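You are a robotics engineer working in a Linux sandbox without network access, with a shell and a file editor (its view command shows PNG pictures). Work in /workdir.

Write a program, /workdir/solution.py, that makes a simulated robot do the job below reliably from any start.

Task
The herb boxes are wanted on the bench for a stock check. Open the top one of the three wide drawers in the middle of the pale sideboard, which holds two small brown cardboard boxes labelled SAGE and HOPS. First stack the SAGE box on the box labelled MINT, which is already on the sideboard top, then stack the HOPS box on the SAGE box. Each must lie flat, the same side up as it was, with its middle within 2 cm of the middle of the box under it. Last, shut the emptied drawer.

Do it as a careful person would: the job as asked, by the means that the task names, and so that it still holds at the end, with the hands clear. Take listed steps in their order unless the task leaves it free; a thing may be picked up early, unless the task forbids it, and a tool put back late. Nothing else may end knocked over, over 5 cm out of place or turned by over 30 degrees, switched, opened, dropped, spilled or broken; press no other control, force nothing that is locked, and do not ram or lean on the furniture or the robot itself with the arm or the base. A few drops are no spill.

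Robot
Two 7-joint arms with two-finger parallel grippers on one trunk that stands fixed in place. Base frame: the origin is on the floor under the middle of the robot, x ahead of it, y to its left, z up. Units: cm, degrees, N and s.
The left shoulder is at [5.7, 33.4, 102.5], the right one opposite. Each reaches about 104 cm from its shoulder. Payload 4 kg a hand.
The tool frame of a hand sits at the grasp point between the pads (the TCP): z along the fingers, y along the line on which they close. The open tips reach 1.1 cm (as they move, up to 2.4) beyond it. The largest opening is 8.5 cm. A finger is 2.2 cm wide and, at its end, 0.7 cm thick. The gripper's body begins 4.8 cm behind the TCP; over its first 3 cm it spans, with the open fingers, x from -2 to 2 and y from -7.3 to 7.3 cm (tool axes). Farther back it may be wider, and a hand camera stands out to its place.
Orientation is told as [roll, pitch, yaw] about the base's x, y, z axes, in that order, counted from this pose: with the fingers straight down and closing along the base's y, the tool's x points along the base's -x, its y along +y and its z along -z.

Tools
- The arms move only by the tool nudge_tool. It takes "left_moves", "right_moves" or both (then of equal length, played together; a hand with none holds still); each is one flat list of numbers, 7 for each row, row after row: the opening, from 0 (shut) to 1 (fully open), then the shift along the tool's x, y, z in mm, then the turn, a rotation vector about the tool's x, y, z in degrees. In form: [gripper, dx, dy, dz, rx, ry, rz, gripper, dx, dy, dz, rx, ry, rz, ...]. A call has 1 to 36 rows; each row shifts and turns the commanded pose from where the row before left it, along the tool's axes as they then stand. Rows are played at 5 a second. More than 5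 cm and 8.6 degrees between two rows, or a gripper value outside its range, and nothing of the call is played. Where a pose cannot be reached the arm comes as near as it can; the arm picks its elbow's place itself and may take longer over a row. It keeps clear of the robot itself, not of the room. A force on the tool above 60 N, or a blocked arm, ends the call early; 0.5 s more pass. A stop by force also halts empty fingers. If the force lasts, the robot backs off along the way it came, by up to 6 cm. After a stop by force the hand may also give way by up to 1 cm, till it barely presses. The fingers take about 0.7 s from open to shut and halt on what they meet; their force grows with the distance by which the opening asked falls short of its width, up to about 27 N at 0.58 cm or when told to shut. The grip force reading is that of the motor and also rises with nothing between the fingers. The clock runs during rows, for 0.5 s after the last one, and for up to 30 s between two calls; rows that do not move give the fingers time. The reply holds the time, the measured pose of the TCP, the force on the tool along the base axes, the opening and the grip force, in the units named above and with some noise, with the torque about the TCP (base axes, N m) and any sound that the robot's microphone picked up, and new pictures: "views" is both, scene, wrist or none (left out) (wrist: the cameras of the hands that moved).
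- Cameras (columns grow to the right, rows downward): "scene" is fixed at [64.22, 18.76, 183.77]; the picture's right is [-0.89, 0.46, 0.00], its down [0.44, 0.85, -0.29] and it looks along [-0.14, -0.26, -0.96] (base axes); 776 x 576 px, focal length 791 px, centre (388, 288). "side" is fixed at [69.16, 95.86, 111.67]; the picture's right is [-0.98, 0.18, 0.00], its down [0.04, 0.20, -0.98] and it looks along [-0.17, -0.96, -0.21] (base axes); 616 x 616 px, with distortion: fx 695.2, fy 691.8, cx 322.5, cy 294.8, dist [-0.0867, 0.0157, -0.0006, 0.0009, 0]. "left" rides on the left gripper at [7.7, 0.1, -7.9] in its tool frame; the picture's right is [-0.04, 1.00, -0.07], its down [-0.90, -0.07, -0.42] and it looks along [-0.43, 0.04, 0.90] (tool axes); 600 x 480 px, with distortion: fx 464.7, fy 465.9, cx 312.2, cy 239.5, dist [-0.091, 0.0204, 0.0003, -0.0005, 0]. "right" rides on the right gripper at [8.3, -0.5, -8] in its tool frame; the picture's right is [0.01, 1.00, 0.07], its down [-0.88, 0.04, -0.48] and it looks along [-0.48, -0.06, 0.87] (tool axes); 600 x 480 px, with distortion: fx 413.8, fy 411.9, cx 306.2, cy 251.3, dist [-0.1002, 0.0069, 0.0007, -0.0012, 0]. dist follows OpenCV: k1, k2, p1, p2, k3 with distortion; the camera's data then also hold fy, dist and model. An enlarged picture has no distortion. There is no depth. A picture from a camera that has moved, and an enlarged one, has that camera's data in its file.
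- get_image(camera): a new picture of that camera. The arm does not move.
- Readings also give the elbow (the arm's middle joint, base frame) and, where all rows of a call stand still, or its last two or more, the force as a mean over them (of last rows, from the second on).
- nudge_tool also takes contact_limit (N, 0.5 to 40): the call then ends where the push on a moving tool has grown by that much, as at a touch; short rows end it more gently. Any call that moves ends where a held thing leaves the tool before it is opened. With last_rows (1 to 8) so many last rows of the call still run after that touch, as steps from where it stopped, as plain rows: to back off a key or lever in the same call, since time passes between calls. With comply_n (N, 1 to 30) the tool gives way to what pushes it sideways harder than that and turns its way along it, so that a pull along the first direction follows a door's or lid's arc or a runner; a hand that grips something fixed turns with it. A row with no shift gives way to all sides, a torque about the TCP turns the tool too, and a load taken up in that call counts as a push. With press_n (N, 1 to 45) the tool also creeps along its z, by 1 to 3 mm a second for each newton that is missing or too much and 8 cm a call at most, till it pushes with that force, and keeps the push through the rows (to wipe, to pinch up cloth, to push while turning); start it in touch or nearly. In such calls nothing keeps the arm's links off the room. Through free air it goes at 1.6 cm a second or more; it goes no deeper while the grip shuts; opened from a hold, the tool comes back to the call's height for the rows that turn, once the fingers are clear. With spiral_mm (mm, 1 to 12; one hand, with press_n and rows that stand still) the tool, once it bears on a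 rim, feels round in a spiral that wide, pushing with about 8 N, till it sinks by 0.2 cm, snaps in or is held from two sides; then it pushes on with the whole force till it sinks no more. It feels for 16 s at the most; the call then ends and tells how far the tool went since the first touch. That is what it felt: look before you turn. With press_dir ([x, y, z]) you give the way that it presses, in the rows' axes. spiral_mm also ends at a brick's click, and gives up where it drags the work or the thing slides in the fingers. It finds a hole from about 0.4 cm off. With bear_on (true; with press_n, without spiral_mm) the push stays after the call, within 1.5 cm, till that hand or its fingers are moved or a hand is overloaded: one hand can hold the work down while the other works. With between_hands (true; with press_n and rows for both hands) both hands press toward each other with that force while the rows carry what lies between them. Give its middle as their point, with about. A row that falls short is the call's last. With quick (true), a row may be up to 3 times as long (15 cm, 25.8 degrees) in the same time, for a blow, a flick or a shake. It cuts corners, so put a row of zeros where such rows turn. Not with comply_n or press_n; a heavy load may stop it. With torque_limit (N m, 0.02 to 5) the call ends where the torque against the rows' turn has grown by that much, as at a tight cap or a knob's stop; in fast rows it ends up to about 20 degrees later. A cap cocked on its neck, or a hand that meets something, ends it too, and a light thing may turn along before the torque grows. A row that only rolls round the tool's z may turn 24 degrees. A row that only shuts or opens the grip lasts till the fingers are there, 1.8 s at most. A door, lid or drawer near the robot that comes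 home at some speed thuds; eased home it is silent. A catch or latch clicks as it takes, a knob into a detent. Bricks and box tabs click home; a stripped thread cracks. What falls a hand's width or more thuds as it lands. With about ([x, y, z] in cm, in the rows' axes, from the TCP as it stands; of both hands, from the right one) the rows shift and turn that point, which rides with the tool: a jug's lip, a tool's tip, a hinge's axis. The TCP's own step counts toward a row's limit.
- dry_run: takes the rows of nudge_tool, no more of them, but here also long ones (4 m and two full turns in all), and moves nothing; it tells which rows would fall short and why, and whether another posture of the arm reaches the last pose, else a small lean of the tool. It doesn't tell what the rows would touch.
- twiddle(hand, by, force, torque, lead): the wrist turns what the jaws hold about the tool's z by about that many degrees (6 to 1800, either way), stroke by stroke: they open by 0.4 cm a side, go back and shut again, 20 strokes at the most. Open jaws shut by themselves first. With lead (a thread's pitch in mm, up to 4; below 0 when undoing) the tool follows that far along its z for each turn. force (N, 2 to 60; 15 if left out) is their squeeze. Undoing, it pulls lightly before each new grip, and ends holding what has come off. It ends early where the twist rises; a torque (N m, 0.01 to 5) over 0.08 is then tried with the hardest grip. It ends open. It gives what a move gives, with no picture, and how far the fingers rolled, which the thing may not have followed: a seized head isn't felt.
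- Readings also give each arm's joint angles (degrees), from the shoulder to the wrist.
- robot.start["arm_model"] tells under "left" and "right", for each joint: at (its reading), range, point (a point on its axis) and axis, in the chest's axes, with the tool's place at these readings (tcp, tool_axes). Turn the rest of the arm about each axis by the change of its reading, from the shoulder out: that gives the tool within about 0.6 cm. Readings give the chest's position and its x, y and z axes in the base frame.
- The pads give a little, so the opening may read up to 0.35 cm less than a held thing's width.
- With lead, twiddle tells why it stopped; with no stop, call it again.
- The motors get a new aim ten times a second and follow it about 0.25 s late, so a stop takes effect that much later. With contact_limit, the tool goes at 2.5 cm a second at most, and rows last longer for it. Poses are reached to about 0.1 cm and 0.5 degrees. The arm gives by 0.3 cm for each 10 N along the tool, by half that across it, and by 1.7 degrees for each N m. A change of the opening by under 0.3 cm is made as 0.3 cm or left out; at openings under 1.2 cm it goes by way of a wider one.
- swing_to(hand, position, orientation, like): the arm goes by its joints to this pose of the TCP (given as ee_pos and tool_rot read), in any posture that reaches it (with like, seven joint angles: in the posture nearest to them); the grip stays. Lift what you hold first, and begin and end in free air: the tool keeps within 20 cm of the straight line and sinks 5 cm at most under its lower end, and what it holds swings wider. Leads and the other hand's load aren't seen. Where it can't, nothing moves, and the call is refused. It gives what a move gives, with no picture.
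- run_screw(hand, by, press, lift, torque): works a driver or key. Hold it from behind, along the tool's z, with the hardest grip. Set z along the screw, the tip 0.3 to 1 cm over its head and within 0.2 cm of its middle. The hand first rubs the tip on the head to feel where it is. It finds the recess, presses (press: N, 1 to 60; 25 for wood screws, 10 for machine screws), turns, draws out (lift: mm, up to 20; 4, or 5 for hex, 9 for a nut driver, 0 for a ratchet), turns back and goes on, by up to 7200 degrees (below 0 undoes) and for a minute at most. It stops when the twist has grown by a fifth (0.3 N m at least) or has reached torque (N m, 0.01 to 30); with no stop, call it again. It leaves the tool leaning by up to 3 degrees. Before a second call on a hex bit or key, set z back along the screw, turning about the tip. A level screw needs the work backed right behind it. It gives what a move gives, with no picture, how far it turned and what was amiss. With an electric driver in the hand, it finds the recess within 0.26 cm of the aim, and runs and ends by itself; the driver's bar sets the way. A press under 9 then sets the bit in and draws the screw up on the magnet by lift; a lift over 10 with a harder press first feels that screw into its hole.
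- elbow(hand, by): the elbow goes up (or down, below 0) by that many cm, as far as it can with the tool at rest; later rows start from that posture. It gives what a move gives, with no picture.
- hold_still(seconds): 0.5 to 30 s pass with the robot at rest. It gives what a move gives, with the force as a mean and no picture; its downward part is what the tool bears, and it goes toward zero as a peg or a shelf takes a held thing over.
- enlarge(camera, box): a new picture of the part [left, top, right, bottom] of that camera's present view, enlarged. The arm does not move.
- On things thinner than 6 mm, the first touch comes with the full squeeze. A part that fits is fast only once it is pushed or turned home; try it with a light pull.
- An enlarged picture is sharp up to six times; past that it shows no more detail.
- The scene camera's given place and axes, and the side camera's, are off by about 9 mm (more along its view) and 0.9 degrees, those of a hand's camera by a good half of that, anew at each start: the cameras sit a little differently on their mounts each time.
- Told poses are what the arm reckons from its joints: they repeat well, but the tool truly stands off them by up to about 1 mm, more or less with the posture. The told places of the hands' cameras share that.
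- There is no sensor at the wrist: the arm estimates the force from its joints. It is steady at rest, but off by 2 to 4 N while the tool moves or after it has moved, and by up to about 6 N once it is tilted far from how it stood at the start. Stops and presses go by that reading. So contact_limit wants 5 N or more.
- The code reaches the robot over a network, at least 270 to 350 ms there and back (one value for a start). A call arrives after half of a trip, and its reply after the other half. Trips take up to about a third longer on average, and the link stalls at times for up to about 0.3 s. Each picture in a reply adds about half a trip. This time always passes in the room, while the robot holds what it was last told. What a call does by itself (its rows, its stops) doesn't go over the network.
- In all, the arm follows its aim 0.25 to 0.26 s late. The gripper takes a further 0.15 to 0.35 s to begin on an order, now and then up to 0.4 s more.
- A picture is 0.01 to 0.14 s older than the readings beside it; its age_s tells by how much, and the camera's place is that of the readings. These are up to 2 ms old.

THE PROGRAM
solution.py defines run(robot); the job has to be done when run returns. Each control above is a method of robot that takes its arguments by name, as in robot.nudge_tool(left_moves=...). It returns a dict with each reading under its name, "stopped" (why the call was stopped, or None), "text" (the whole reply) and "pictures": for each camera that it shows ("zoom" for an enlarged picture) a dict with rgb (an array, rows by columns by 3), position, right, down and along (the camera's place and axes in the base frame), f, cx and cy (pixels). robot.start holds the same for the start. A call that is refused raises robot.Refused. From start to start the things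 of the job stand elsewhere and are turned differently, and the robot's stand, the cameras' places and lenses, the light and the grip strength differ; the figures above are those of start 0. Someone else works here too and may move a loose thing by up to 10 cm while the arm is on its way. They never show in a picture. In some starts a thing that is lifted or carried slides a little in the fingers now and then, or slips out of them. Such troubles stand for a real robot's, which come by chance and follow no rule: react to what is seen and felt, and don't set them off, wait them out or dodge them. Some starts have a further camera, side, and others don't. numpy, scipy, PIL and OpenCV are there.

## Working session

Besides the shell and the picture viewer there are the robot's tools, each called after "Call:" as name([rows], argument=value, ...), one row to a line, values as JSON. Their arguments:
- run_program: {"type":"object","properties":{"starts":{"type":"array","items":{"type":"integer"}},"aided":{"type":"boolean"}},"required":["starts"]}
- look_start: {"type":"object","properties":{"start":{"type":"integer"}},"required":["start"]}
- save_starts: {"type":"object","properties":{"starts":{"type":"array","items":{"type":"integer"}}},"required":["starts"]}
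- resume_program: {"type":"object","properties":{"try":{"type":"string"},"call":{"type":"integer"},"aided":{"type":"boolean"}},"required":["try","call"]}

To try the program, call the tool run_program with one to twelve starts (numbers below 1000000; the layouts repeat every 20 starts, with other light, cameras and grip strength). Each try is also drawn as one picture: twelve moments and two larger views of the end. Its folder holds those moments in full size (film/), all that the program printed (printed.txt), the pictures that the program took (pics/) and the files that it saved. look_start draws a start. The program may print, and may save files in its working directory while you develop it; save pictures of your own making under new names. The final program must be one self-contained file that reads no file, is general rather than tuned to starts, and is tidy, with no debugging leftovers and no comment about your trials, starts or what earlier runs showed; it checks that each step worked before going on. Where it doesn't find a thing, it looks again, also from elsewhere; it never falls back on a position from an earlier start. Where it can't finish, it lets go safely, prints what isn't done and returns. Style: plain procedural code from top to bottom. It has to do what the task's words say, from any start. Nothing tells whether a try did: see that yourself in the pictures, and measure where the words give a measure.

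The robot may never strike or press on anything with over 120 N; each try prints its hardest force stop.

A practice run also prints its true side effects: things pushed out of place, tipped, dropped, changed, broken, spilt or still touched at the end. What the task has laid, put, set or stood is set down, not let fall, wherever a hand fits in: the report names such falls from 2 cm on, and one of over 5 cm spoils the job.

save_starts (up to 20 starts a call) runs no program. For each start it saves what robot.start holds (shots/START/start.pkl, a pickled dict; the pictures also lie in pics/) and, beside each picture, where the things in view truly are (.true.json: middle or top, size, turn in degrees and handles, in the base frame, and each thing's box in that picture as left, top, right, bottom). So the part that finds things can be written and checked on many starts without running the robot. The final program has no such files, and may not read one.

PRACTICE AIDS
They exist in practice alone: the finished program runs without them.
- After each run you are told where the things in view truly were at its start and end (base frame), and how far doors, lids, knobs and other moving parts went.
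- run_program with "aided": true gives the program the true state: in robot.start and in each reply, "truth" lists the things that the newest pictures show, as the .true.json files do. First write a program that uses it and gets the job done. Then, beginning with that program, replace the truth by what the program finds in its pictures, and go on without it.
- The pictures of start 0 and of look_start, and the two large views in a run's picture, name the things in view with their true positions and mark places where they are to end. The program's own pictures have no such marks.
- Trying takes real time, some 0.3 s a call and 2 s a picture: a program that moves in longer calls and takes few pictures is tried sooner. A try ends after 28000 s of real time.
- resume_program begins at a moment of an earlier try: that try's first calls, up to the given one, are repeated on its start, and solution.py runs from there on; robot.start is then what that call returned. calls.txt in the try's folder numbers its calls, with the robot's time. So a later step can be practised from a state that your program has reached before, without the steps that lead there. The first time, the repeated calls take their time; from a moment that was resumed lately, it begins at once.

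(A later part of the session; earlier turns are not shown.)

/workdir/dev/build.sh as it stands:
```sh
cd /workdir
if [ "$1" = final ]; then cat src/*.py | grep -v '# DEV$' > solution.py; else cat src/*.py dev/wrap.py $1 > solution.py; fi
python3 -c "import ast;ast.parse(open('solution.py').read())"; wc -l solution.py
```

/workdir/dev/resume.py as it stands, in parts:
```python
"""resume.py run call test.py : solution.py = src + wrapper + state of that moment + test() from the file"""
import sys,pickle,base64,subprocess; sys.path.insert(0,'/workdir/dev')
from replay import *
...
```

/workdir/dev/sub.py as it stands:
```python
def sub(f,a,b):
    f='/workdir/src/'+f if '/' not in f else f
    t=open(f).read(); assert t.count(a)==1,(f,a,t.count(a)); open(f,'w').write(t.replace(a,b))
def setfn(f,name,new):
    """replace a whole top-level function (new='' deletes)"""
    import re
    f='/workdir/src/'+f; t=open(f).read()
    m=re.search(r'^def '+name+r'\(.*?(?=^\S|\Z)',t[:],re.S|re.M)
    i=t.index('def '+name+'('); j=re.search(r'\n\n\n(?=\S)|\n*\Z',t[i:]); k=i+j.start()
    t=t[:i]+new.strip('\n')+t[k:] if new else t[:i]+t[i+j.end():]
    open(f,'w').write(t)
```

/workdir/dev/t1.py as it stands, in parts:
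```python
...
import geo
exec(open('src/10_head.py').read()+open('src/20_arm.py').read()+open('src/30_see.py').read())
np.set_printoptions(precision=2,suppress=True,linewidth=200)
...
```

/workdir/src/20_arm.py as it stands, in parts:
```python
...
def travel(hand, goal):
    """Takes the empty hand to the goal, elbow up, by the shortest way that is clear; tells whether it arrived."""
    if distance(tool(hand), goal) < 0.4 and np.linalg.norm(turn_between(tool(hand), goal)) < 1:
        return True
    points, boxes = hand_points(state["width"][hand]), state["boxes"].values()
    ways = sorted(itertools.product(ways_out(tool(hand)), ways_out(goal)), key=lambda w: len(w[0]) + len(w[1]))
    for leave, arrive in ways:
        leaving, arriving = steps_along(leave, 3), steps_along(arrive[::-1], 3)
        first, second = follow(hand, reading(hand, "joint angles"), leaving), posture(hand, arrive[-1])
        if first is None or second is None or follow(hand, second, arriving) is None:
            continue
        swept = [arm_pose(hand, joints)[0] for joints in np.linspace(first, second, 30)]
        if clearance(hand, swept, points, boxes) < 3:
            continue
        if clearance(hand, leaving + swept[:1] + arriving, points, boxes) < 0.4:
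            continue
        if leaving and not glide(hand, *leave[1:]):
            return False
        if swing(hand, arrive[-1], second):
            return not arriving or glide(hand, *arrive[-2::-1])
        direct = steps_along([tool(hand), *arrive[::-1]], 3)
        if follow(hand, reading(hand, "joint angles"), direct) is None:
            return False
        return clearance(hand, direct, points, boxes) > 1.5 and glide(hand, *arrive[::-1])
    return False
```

Call:
run_program(starts=[27,28,29,32,13,14,15,16,17,18,19], aided=true)

```text
start 27: the program crashed; ended at 2 s after 1 calls; force stops 0; side effects: none; picture: runs/009_start27/film.png
truly, at the start (base frame, cm): top sideboard drawer middle [73.9, 2.9, 68.4], slid to 5.11 (shut 0.0, open 34.8); dried herb box middle [67.7, 6.6, 88.7], turned -58.0 degrees; left hot plate heat dial middle [68.4, -19.4, 91.0], turned to 210.0 degrees (shut 210.0, open 0.0); right hot plate heat dial middle [67.3, -42.4, 91.0], turned to 210.0 degrees (shut 210.0, open 0.0)
truly, at the end (base frame, cm): top sideboard drawer middle [73.9, 2.9, 68.4], slid to 5.11 (shut 0.0, open 34.8); dried herb box middle [67.7, 6.6, 88.7], turned -58.0 degrees; left hot plate heat dial middle [68.4, -19.4, 91.0], turned to 210.0 degrees (shut 210.0, open 0.0); right hot plate heat dial middle [67.3, -42.4, 91.0], turned to 210.0 degrees (shut 210.0, open 0.0)
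truly, parts that move: top sideboard drawer slides from 0 (shut) to 348 (open) mm: 51.1 at the start, 51.1 to 51.1 on the way, 51.1 at the end; left hot plate heat dial turns from 210 (shut) to 0 (open) degrees: 210 at the start, 210 to 210 on the way, 210 at the end; right hot plate heat dial turns from 210 (shut) to 0 (open) degrees: 210 at the start, 210 to 210 on the way, 210 at the end
Traceback (most recent call last):
  File "solution.py", line 1458, in run
    try: _run(spy)
         ~~~~^^^^^
  File "solution.py", line 1413, in run
    stand_by(OTHER[hand])
    ~~~~~~~~^^^^^^^^^^^^^
  File "solution.py", line 778, in stand_by
    if travel(hand, state["board"] @ tool_pose([x, 36 * side, 46], -50 * side, 68, spin)):
       ~~~~~~^^^^^^^^^^^^^^^^^^^^^^^^^^^^^^^^^^^^^^^^^^^^^^^^^^^^^^^^^^^^^^^^^^^^^^^^^^^^
  File "solution.py", line 406, in travel
    if leaving and not glide(hand, *leave[1:]):
                       ~~~~~^^^^^^^^^^^^^^^^^^
  File "solution.py", line 345, in glide
    arrived = play(hand, rows, **options) and is_at(hand, goals[-1])
                                                          ~~~~~^^^^
IndexError: tuple index out of range

start 28: the program crashed; ended at 3 s after 1 calls; force stops 0; side effects: none; picture: runs/009_start28/film.png
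truly, at the start (base frame, cm): top sideboard drawer middle [68.1, -12.7, 67.4], slid to 4.26 (shut 0.0, open 34.8); dried herb box middle [63.3, -15.1, 87.7], turned -177.0 degrees; dried herb box middle [74.0, -18.3, 63.3], turned -22.0 degrees; left hot plate heat dial middle [61.8, -35.0, 90.1], turned to 210.0 degrees (shut 210.0, open 0.0); right hot plate heat dial middle [60.8, -58.0, 90.1], turned to 210.0 degrees (shut 210.0, open 0.0); caps drawer middle [91.5, 7.4, 110.7], slid to 0.0 (shut 0.0, open 12.5); hot plate middle [75.4, -47.1, 90.0], turned -93.0 degrees; copper pan middle [87.3, 13.9, 89.2], turned 74.0 degrees; droppers drawer middle [91.5, 7.4, 121.9], slid to 0.0 (shut 0.0, open 12.5); corks drawer middle [90.8, -8.3, 110.7], slid to 0.0 (shut 0.0, open 12.5); vials drawer middle [90.8, -8.3, 121.9], slid to 0.0 (shut 0.0, open 12.5)
truly, at the end (base frame, cm): top sideboard drawer middle [68.1, -12.7, 67.4], slid to 4.26 (shut 0.0, open 34.8); dried herb box middle [63.3, -15.1, 87.7], turned -177.0 degrees; dried herb box middle [74.0, -18.3, 63.3], turned -22.0 degrees; left hot plate heat dial middle [61.8, -35.0, 90.1], turned to 210.0 degrees (shut 210.0, open 0.0); right hot plate heat dial middle [60.8, -58.0, 90.1], turned to 210.0 degrees (shut 210.0, open 0.0); caps drawer middle [91.5, 7.4, 110.7], slid to 0.0 (shut 0.0, open 12.5); hot plate middle [75.4, -47.1, 90.0], turned -93.0 degrees; copper pan middle [87.3, 13.9, 89.2], turned 74.0 degrees; droppers drawer middle [91.5, 7.4, 121.9], slid to 0.0 (shut 0.0, open 12.5); corks drawer middle [90.8, -8.3, 110.7], slid to 0.0 (shut 0.0, open 12.5); vials drawer middle [90.8, -8.3, 121.9], slid to 0.0 (shut 0.0, open 12.5)
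truly, parts that move: top sideboard drawer slides from 0 (shut) to 348 (open) mm: 42.6 at the start, 42.6 to 42.6 on the way, 42.6 at the end; left hot plate heat dial turns from 210 (shut) to 0 (open) degrees: 210 at the start, 210 to 210 on the way, 210 at the end; right hot plate heat dial turns from 210 (shut) to 0 (open) degrees: 210 at the start, 210 to 210 on the way, 210 at the end; caps drawer slides from 0 (shut) to 125 (open) mm: 0 at the start, 0 to 0 on the way, 0 at the end; droppers drawer slides from 0 (shut) to 125 (open) mm: 0 at the start, 0 to 0 on the way, 0 at the end; corks drawer slides from 0 (shut) to 125 (open) mm: 0 at the start, 0 to 0 on the way, 0 at the end; vials drawer slides from 0 (shut) to 125 (open) mm: 0 at the start, 0 to 0 on the way, 0 at the end
Traceback (most recent call last):
  File "solution.py", line 1458, in run
    try: _run(spy)
         ~~~~^^^^^
  File "solution.py", line 1413, in run
    stand_by(OTHER[hand])
    ~~~~~~~~^^^^^^^^^^^^^
  File "solution.py", line 778, in stand_by
    if travel(hand, state["board"] @ tool_pose([x, 36 * side, 46], -50 * side, 68, spin)):
       ~~~~~~^^^^^^^^^^^^^^^^^^^^^^^^^^^^^^^^^^^^^^^^^^^^^^^^^^^^^^^^^^^^^^^^^^^^^^^^^^^^
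  File "solution.py", line 406, in travel
    if leaving and not glide(hand, *leave[1:]):
                       ~~~~~^^^^^^^^^^^^^^^^^^
  File "solution.py", line 345, in glide
    arrived = play(hand, rows, **options) and is_at(hand, goals[-1])
                                                          ~~~~~^^^^
IndexError: tuple index out of range

start 29: the program crashed; ended at 2 s after 1 calls; force stops 0; side effects: none; picture: runs/009_start29/film.png
truly, at the start (base frame, cm): top sideboard drawer middle [69.0, -2.3, 68.6], slid to 3.44 (shut 0.0, open 34.8); dried herb box middle [68.9, 4.2, 64.5], turned 138.0 degrees; dried herb box middle [69.4, 2.0, 88.9], turned -81.0 degrees; dried herb box middle [73.8, -10.4, 64.5], turned -124.0 degrees; left hot plate heat dial middle [60.6, -24.1, 91.3], turned to 210.0 degrees (shut 210.0, open 0.0); right hot plate heat dial middle [58.2, -46.9, 91.3], turned to 210.0 degrees (shut 210.0, open 0.0); hot plate middle [73.5, -37.0, 91.2], turned -96.0 degrees
truly, at the end (base frame, cm): top sideboard drawer middle [69.0, -2.3, 68.6], slid to 3.44 (shut 0.0, open 34.8); dried herb box middle [68.9, 4.2, 64.5], turned 138.0 degrees; dried herb box middle [69.4, 2.0, 88.9], turned -81.0 degrees; dried herb box middle [73.8, -10.4, 64.5], turned -124.0 degrees; left hot plate heat dial middle [60.6, -24.1, 91.3], turned to 210.0 degrees (shut 210.0, open 0.0); right hot plate heat dial middle [58.2, -46.9, 91.3], turned to 210.0 degrees (shut 210.0, open 0.0); hot plate middle [73.5, -37.0, 91.2], turned -96.0 degrees
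truly, parts that move: top sideboard drawer slides from 0 (shut) to 348 (open) mm: 34.4 at the start, 34.4 to 34.4 on the way, 34.4 at the end; left hot plate heat dial turns from 210 (shut) to 0 (open) degrees: 210 at the start, 210 to 210 on the way, 210 at the end; right hot plate heat dial turns from 210 (shut) to 0 (open) degrees: 210 at the start, 210 to 210 on the way, 210 at the end
Traceback (most recent call last):
  File "solution.py", line 1458, in run
    try: _run(spy)
         ~~~~^^^^^
  File "solution.py", line 1413, in run
    stand_by(OTHER[hand])
    ~~~~~~~~^^^^^^^^^^^^^
  File "solution.py", line 778, in stand_by
    if travel(hand, state["board"] @ tool_pose([x, 36 * side, 46], -50 * side, 68, spin)):
       ~~~~~~^^^^^^^^^^^^^^^^^^^^^^^^^^^^^^^^^^^^^^^^^^^^^^^^^^^^^^^^^^^^^^^^^^^^^^^^^^^^
  File "solution.py", line 406, in travel
    if leaving and not glide(hand, *leave[1:]):
                       ~~~~~^^^^^^^^^^^^^^^^^^
  File "solution.py", line 345, in glide
    arrived = play(hand, rows, **options) and is_at(hand, goals[-1])
                                                          ~~~~~^^^^
IndexError: tuple index out of range

start 32: the program crashed; ended at 11 s after 5 calls; force stops 0; side effects: none; picture: runs/009_start32/film.png
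truly, at the start (base frame, cm): top sideboard drawer middle [75.7, 0.2, 68.5], slid to 6.41 (shut 0.0, open 34.8); dried herb box middle [83.2, 8.1, 64.4], turned 152.0 degrees; dried herb box middle [77.9, 1.1, 88.8], turned -4.0 degrees; dried herb box middle [87.3, -7.9, 64.4], turned 135.0 degrees; left hot plate heat dial middle [72.8, -22.3, 91.1], turned to 210.0 degrees (shut 210.0, open 0.0)
truly, at the end (base frame, cm): top sideboard drawer middle [75.7, 0.2, 68.5], slid to 6.41 (shut 0.0, open 34.8); dried herb box middle [83.2, 8.1, 64.4], turned 152.0 degrees; dried herb box middle [77.9, 1.1, 88.8], turned -4.0 degrees; dried herb box middle [87.3, -7.9, 64.4], turned 135.0 degrees
truly, parts that move: top sideboard drawer slides from 0 (shut) to 348 (open) mm: 64.1 at the start, 64.1 to 64.1 on the way, 64.1 at the end; left hot plate heat dial turns from 210 (shut) to 0 (open) degrees: 210 at the start, 210 to 210 on the way, 210 at the end
Traceback (most recent call last):
  File "solution.py", line 1458, in run
    try: _run(spy)
         ~~~~^^^^^
  File "solution.py", line 1413, in run
    stand_by(OTHER[hand])
    ~~~~~~~~^^^^^^^^^^^^^
  File "solution.py", line 778, in stand_by
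    if travel(hand, state["board"] @ tool_pose([x, 36 * side, 46], -50 * side, 68, spin)):
       ~~~~~~^^^^^^^^^^^^^^^^^^^^^^^^^^^^^^^^^^^^^^^^^^^^^^^^^^^^^^^^^^^^^^^^^^^^^^^^^^^^
  File "solution.py", line 406, in travel
    if leaving and not glide(hand, *leave[1:]):
                       ~~~~~^^^^^^^^^^^^^^^^^^
  File "solution.py", line 345, in glide
    arrived = play(hand, rows, **options) and is_at(hand, goals[-1])
                                                          ~~~~~^^^^
IndexError: tuple index out of range

start 13: the program crashed; ended at 2 s after 1 calls; force stops 0; side effects: none; picture: runs/009_start13/film.png
truly, at the start (base frame, cm): top sideboard drawer middle [76.6, 1.6, 67.7], slid to 6.79 (shut 0.0, open 34.8); dried herb box middle [75.2, 5.1, 88.0], turned 19.0 degrees; dried herb box middle [73.5, 3.7, 63.5], turned -43.0 degrees; left hot plate heat dial middle [75.2, -21.0, 90.3], turned to 210.0 degrees (shut 210.0, open 0.0)
truly, at the end (base frame, cm): top sideboard drawer middle [76.6, 1.6, 67.7], slid to 6.79 (shut 0.0, open 34.8); dried herb box middle [75.2, 5.1, 88.0], turned 19.0 degrees; dried herb box middle [73.5, 3.7, 63.5], turned -43.0 degrees; left hot plate heat dial middle [75.2, -21.0, 90.3], turned to 210.0 degrees (shut 210.0, open 0.0)
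truly, parts that move: top sideboard drawer slides from 0 (shut) to 348 (open) mm: 67.9 at the start, 67.9 to 67.9 on the way, 67.9 at the end; left hot plate heat dial turns from 210 (shut) to 0 (open) degrees: 210 at the start, 210 to 210 on the way, 210 at the end
Traceback (most recent call last):
  File "solution.py", line 1458, in run
    try: _run(spy)
         ~~~~^^^^^
  File "solution.py", line 1413, in run
    stand_by(OTHER[hand])
    ~~~~~~~~^^^^^^^^^^^^^
  File "solution.py", line 778, in stand_by
    if travel(hand, state["board"] @ tool_pose([x, 36 * side, 46], -50 * side, 68, spin)):
       ~~~~~~^^^^^^^^^^^^^^^^^^^^^^^^^^^^^^^^^^^^^^^^^^^^^^^^^^^^^^^^^^^^^^^^^^^^^^^^^^^^
  File "solution.py", line 406, in travel
    if leaving and not glide(hand, *leave[1:]):
                       ~~~~~^^^^^^^^^^^^^^^^^^
  File "solution.py", line 345, in glide
    arrived = play(hand, rows, **options) and is_at(hand, goals[-1])
                                                          ~~~~~^^^^
IndexError: tuple index out of range

start 14: the program crashed; ended at 2 s after 1 calls; force stops 0; side effects: none; picture: runs/009_start14/film.png
truly, at the start (base frame, cm): top sideboard drawer middle [78.4, -5.6, 68.4], slid to 6.35 (shut 0.0, open 34.8); dried herb box middle [75.5, 6.6, 64.3], turned -177.0 degrees; dried herb box middle [71.7, -3.5, 88.7], turned -72.0 degrees; left hot plate heat dial middle [72.7, -27.6, 91.1], turned to 210.0 degrees (shut 210.0, open 0.0)
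truly, at the end (base frame, cm): top sideboard drawer middle [78.4, -5.6, 68.4], slid to 6.35 (shut 0.0, open 34.8); dried herb box middle [75.5, 6.6, 64.3], turned -177.0 degrees; dried herb box middle [71.7, -3.5, 88.7], turned -72.0 degrees; left hot plate heat dial middle [72.7, -27.6, 91.1], turned to 210.0 degrees (shut 210.0, open 0.0)
truly, parts that move: top sideboard drawer slides from 0 (shut) to 348 (open) mm: 63.5 at the start, 63.5 to 63.5 on the way, 63.5 at the end; left hot plate heat dial turns from 210 (shut) to 0 (open) degrees: 210 at the start, 210 to 210 on the way, 210 at the end
Traceback (most recent call last):
  File "solution.py", line 1458, in run
    try: _run(spy)
         ~~~~^^^^^
  File "solution.py", line 1413, in run
    stand_by(OTHER[hand])
    ~~~~~~~~^^^^^^^^^^^^^
  File "solution.py", line 778, in stand_by
    if travel(hand, state["board"] @ tool_pose([x, 36 * side, 46], -50 * side, 68, spin)):
       ~~~~~~^^^^^^^^^^^^^^^^^^^^^^^^^^^^^^^^^^^^^^^^^^^^^^^^^^^^^^^^^^^^^^^^^^^^^^^^^^^^
  File "solution.py", line 406, in travel
    if leaving and not glide(hand, *leave[1:]):
                       ~~~~~^^^^^^^^^^^^^^^^^^
  File "solution.py", line 345, in glide
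    arrived = play(hand, rows, **options) and is_at(hand, goals[-1])
                                                          ~~~~~^^^^
IndexError: tuple index out of range

start 15: the program crashed; ended at 2 s after 1 calls; force stops 0; side effects: none; picture: runs/009_start15/film.png
truly, at the start (base frame, cm): top sideboard drawer middle [77.4, -2.2, 66.8], slid to 5.13 (shut 0.0, open 34.8); dried herb box middle [73.2, -6.6, 87.1], turned -21.0 degrees; dried herb box middle [84.1, -9.6, 62.6], turned -159.0 degrees; left hot plate heat dial middle [71.8, -24.5, 89.4], turned to 210.0 degrees (shut 210.0, open 0.0)
truly, at the end (base frame, cm): top sideboard drawer middle [77.4, -2.2, 66.8], slid to 5.13 (shut 0.0, open 34.8); dried herb box middle [73.2, -6.6, 87.1], turned -21.0 degrees; dried herb box middle [84.1, -9.6, 62.6], turned -159.0 degrees; left hot plate heat dial middle [71.8, -24.5, 89.4], turned to 210.0 degrees (shut 210.0, open 0.0)
truly, parts that move: top sideboard drawer slides from 0 (shut) to 348 (open) mm: 51.3 at the start, 51.3 to 51.3 on the way, 51.3 at the end; left hot plate heat dial turns from 210 (shut) to 0 (open) degrees: 210 at the start, 210 to 210 on the way, 210 at the end
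Traceback (most recent call last):
  File "solution.py", line 1458, in run
    try: _run(spy)
         ~~~~^^^^^
  File "solution.py", line 1413, in run
    stand_by(OTHER[hand])
    ~~~~~~~~^^^^^^^^^^^^^
  File "solution.py", line 778, in stand_by
    if travel(hand, state["board"] @ tool_pose([x, 36 * side, 46], -50 * side, 68, spin)):
       ~~~~~~^^^^^^^^^^^^^^^^^^^^^^^^^^^^^^^^^^^^^^^^^^^^^^^^^^^^^^^^^^^^^^^^^^^^^^^^^^^^
  File "solution.py", line 406, in travel
    if leaving and not glide(hand, *leave[1:]):
                       ~~~~~^^^^^^^^^^^^^^^^^^
  File "solution.py", line 345, in glide
    arrived = play(hand, rows, **options) and is_at(hand, goals[-1])
                                                          ~~~~~^^^^
IndexError: tuple index out of range

start 16: the program crashed; ended at 2 s after 1 calls; force stops 0; side effects: none; picture: runs/009_start16/film.png
truly, at the start (base frame, cm): top sideboard drawer middle [78.6, -4.6, 66.7], slid to 0.0 (shut 0.0, open 34.8); dried herb box middle [66.9, -7.5, 87.0], turned -37.0 degrees; left hot plate heat dial middle [70.7, -27.8, 89.4], turned to 210.0 degrees (shut 210.0, open 0.0); right hot plate heat dial middle [72.4, -50.7, 89.4], turned to 210.0 degrees (shut 210.0, open 0.0); hot plate middle [85.6, -38.2, 89.3], turned -86.0 degrees
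truly, at the end (base frame, cm): top sideboard drawer middle [78.6, -4.6, 66.7], slid to 0.0 (shut 0.0, open 34.8); dried herb box middle [66.9, -7.5, 87.0], turned -37.0 degrees; left hot plate heat dial middle [70.7, -27.8, 89.4], turned to 210.0 degrees (shut 210.0, open 0.0); right hot plate heat dial middle [72.4, -50.7, 89.4], turned to 210.0 degrees (shut 210.0, open 0.0); hot plate middle [85.6, -38.2, 89.3], turned -86.0 degrees
truly, parts that move: top sideboard drawer slides from 0 (shut) to 348 (open) mm: 0 at the start, 0 to 0 on the way, 0 at the end; left hot plate heat dial turns from 210 (shut) to 0 (open) degrees: 210 at the start, 210 to 210 on the way, 210 at the end; right hot plate heat dial turns from 210 (shut) to 0 (open) degrees: 210 at the start, 210 to 210 on the way, 210 at the end
Traceback (most recent call last):
  File "solution.py", line 1458, in run
    try: _run(spy)
         ~~~~^^^^^
  File "solution.py", line 1413, in run
    stand_by(OTHER[hand])
    ~~~~~~~~^^^^^^^^^^^^^
  File "solution.py", line 778, in stand_by
    if travel(hand, state["board"] @ tool_pose([x, 36 * side, 46], -50 * side, 68, spin)):
       ~~~~~~^^^^^^^^^^^^^^^^^^^^^^^^^^^^^^^^^^^^^^^^^^^^^^^^^^^^^^^^^^^^^^^^^^^^^^^^^^^^
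  File "solution.py", line 406, in travel
    if leaving and not glide(hand, *leave[1:]):
                       ~~~~~^^^^^^^^^^^^^^^^^^
  File "solution.py", line 345, in glide
    arrived = play(hand, rows, **options) and is_at(hand, goals[-1])
                                                          ~~~~~^^^^
IndexError: tuple index out of range

start 17: the program crashed; ended at 2 s after 1 calls; force stops 0; side effects: none; picture: runs/009_start17/film.png
truly, at the start (base frame, cm): top sideboard drawer middle [82.6, -13.5, 68.0], slid to 2.59 (shut 0.0, open 34.8); dried herb box middle [76.1, -16.7, 88.3], turned -163.0 degrees; dried herb box middle [77.6, -21.0, 63.9], turned -4.0 degrees; left hot plate heat dial middle [72.9, -34.9, 90.6], turned to 210.0 degrees (shut 210.0, open 0.0); right hot plate heat dial middle [70.1, -57.8, 90.6], turned to 210.0 degrees (shut 210.0, open 0.0); hot plate middle [85.5, -48.1, 90.6], turned -97.0 degrees
truly, at the end (base frame, cm): top sideboard drawer middle [82.6, -13.5, 68.0], slid to 2.59 (shut 0.0, open 34.8); dried herb box middle [76.1, -16.7, 88.3], turned -163.0 degrees; dried herb box middle [77.6, -21.0, 63.9], turned -4.0 degrees; left hot plate heat dial middle [72.9, -34.9, 90.6], turned to 210.0 degrees (shut 210.0, open 0.0); right hot plate heat dial middle [70.1, -57.8, 90.6], turned to 210.0 degrees (shut 210.0, open 0.0); hot plate middle [85.5, -48.1, 90.6], turned -97.0 degrees
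truly, parts that move: top sideboard drawer slides from 0 (shut) to 348 (open) mm: 25.9 at the start, 25.9 to 25.9 on the way, 25.9 at the end; left hot plate heat dial turns from 210 (shut) to 0 (open) degrees: 210 at the start, 210 to 210 on the way, 210 at the end; right hot plate heat dial turns from 210 (shut) to 0 (open) degrees: 210 at the start, 210 to 210 on the way, 210 at the end
Traceback (most recent call last):
  File "solution.py", line 1458, in run
    try: _run(spy)
         ~~~~^^^^^
  File "solution.py", line 1413, in run
    stand_by(OTHER[hand])
    ~~~~~~~~^^^^^^^^^^^^^
  File "solution.py", line 778, in stand_by
    if travel(hand, state["board"] @ tool_pose([x, 36 * side, 46], -50 * side, 68, spin)):
       ~~~~~~^^^^^^^^^^^^^^^^^^^^^^^^^^^^^^^^^^^^^^^^^^^^^^^^^^^^^^^^^^^^^^^^^^^^^^^^^^^^
  File "solution.py", line 406, in travel
    if leaving and not glide(hand, *leave[1:]):
                       ~~~~~^^^^^^^^^^^^^^^^^^
  File "solution.py", line 345, in glide
    arrived = play(hand, rows, **options) and is_at(hand, goals[-1])
                                                          ~~~~~^^^^
IndexError: tuple index out of range

start 18: the program crashed; ended at 2 s after 1 calls; force stops 0; side effects: none; picture: runs/009_start18/film.png
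truly, at the start (base frame, cm): top sideboard drawer middle [89.9, -0.1, 67.3], slid to 0.0 (shut 0.0, open 34.8); dried herb box middle [95.1, -4.5, 87.6], turned 168.0 degrees; left hot plate heat dial middle [80.4, -22.6, 89.9], turned to 210.0 degrees (shut 210.0, open 0.0)
truly, at the end (base frame, cm): top sideboard drawer middle [89.9, -0.1, 67.3], slid to 0.0 (shut 0.0, open 34.8); dried herb box middle [95.1, -4.5, 87.6], turned 168.0 degrees; left hot plate heat dial middle [80.4, -22.6, 89.9], turned to 210.0 degrees (shut 210.0, open 0.0)
truly, parts that move: top sideboard drawer slides from 0 (shut) to 348 (open) mm: 0 at the start, 0 to 0 on the way, 0 at the end; left hot plate heat dial turns from 210 (shut) to 0 (open) degrees: 210 at the start, 210 to 210 on the way, 210 at the end
Traceback (most recent call last):
  File "solution.py", line 1458, in run
    try: _run(spy)
         ~~~~^^^^^
  File "solution.py", line 1413, in run
    stand_by(OTHER[hand])
    ~~~~~~~~^^^^^^^^^^^^^
  File "solution.py", line 778, in stand_by
    if travel(hand, state["board"] @ tool_pose([x, 36 * side, 46], -50 * side, 68, spin)):
       ~~~~~~^^^^^^^^^^^^^^^^^^^^^^^^^^^^^^^^^^^^^^^^^^^^^^^^^^^^^^^^^^^^^^^^^^^^^^^^^^^^
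  File "solution.py", line 406, in travel
    if leaving and not glide(hand, *leave[1:]):
                       ~~~~~^^^^^^^^^^^^^^^^^^
  File "solution.py", line 345, in glide
    arrived = play(hand, rows, **options) and is_at(hand, goals[-1])
                                                          ~~~~~^^^^
IndexError: tuple index out of range

start 19: the program crashed; ended at 3 s after 1 calls; force stops 0; side effects: none; picture: runs/009_start19/film.png
truly, at the start (base frame, cm): top sideboard drawer middle [83.1, -7.2, 67.9], slid to 0.0 (shut 0.0, open 34.8); dried herb box middle [78.5, -3.4, 88.2], turned -143.0 degrees; left hot plate heat dial middle [74.3, -30.0, 90.5], turned to 210.0 degrees (shut 210.0, open 0.0)
truly, at the end (base frame, cm): top sideboard drawer middle [83.1, -7.2, 67.9], slid to 0.0 (shut 0.0, open 34.8); dried herb box middle [78.5, -3.4, 88.2], turned -143.0 degrees; left hot plate heat dial middle [74.3, -30.0, 90.5], turned to 210.0 degrees (shut 210.0, open 0.0)
truly, parts that move: top sideboard drawer slides from 0 (shut) to 348 (open) mm: 0 at the start, 0 to 0 on the way, 0 at the end; left hot plate heat dial turns from 210 (shut) to 0 (open) degrees: 210 at the start, 210 to 210 on the way, 210 at the end
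Traceback (most recent call last):
  File "solution.py", line 1458, in run
    try: _run(spy)
         ~~~~^^^^^
  File "solution.py", line 1413, in run
    stand_by(OTHER[hand])
    ~~~~~~~~^^^^^^^^^^^^^
  File "solution.py", line 778, in stand_by
    if travel(hand, state["board"] @ tool_pose([x, 36 * side, 46], -50 * side, 68, spin)):
       ~~~~~~^^^^^^^^^^^^^^^^^^^^^^^^^^^^^^^^^^^^^^^^^^^^^^^^^^^^^^^^^^^^^^^^^^^^^^^^^^^^
  File "solution.py", line 406, in travel
    if leaving and not glide(hand, *leave[1:]):
                       ~~~~~^^^^^^^^^^^^^^^^^^
  File "solution.py", line 345, in glide
    arrived = play(hand, rows, **options) and is_at(hand, goals[-1])
                                                          ~~~~~^^^^
IndexError: tuple index out of range
```

```bash
cd /workdir && python3 - <<'E'
import sys; sys.path.insert(0,'/workdir/dev')
from sub import *
sub('20_arm.py','if leaving and not glide','if len(leave) > 1 and not glide')
sub('20_arm.py','return not arriving or glide','return len(arrive) == 1 or glide')
sub('20_arm.py','leaving + swept[:1] + arriving','leaving + arriving')
E
bash dev/build.sh; rm -rf runs/009*
```

```text
1461 solution.py
```

Call:
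run_program(starts=[18], aided=true)

```text
start 18: the program ran to its end; ended at 395 s after 140 calls; force stops 0; side effects: none; picture: runs/010_start18/film.png
truly, at the start (base frame, cm): top sideboard drawer middle [89.9, -0.1, 67.3], slid to 0.0 (shut 0.0, open 34.8); dried herb box middle [95.1, -4.5, 87.6], turned 168.0 degrees; left hot plate heat dial middle [80.4, -22.6, 89.9], turned to 210.0 degrees (shut 210.0, open 0.0)
truly, at the end (base frame, cm): top sideboard drawer middle [89.9, -0.1, 67.3], slid to -0.0 (shut 0.0, open 34.8); dried herb box middle [95.1, -4.3, 91.6], turned 3.0 degrees; dried herb box middle [95.1, -4.4, 87.6], turned 168.0 degrees; dried herb box middle [95.2, -4.5, 95.6], turned 5.0 degrees; left hot plate heat dial middle [80.4, -22.6, 89.9], turned to 210.0 degrees (shut 210.0, open 0.0); hot plate middle [94.5, -34.1, 89.8], turned -90.0 degrees; corks drawer middle [108.2, 5.4, 110.5], slid to 0.0 (shut 0.0, open 12.5); copper pan middle [102.8, 30.3, 89.1], turned 102.0 degrees; hot plate cord middle [113.9, -9.2, 87.8]
truly, parts that move: top sideboard drawer slides from 0 (shut) to 348 (open) mm: 0 at the start, 0 to 331.8 on the way, -0 at the end; left hot plate heat dial turns from 210 (shut) to 0 (open) degrees: 210 at the start, 210 to 210 on the way, 210 at the end; corks drawer slides from 0 (shut) to 125 (open) mm: 0 at the start, 0 to 0 on the way, 0 at the end; vials drawer slides from 0 (shut) to 125 (open) mm: 0 at the start, 0 to 0 on the way, 0 at the end; caps drawer slides from 0 (shut) to 125 (open) mm: 0 at the start, 0 to 0 on the way, 0 at the end; mint drawer slides from 0 (shut) to 125 (open) mm: 0 at the start, 0 to 0 on the way, 0 at the end; droppers drawer slides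 from 0 (shut) to 125 (open) mm: 0 at the start, 0 to 0 on the way, 0 at the end; right hot plate heat dial turns from 210 (shut) to 0 (open) degrees: 210 at the start, 210 to 210 on the way, 210 at the end
Done True
```

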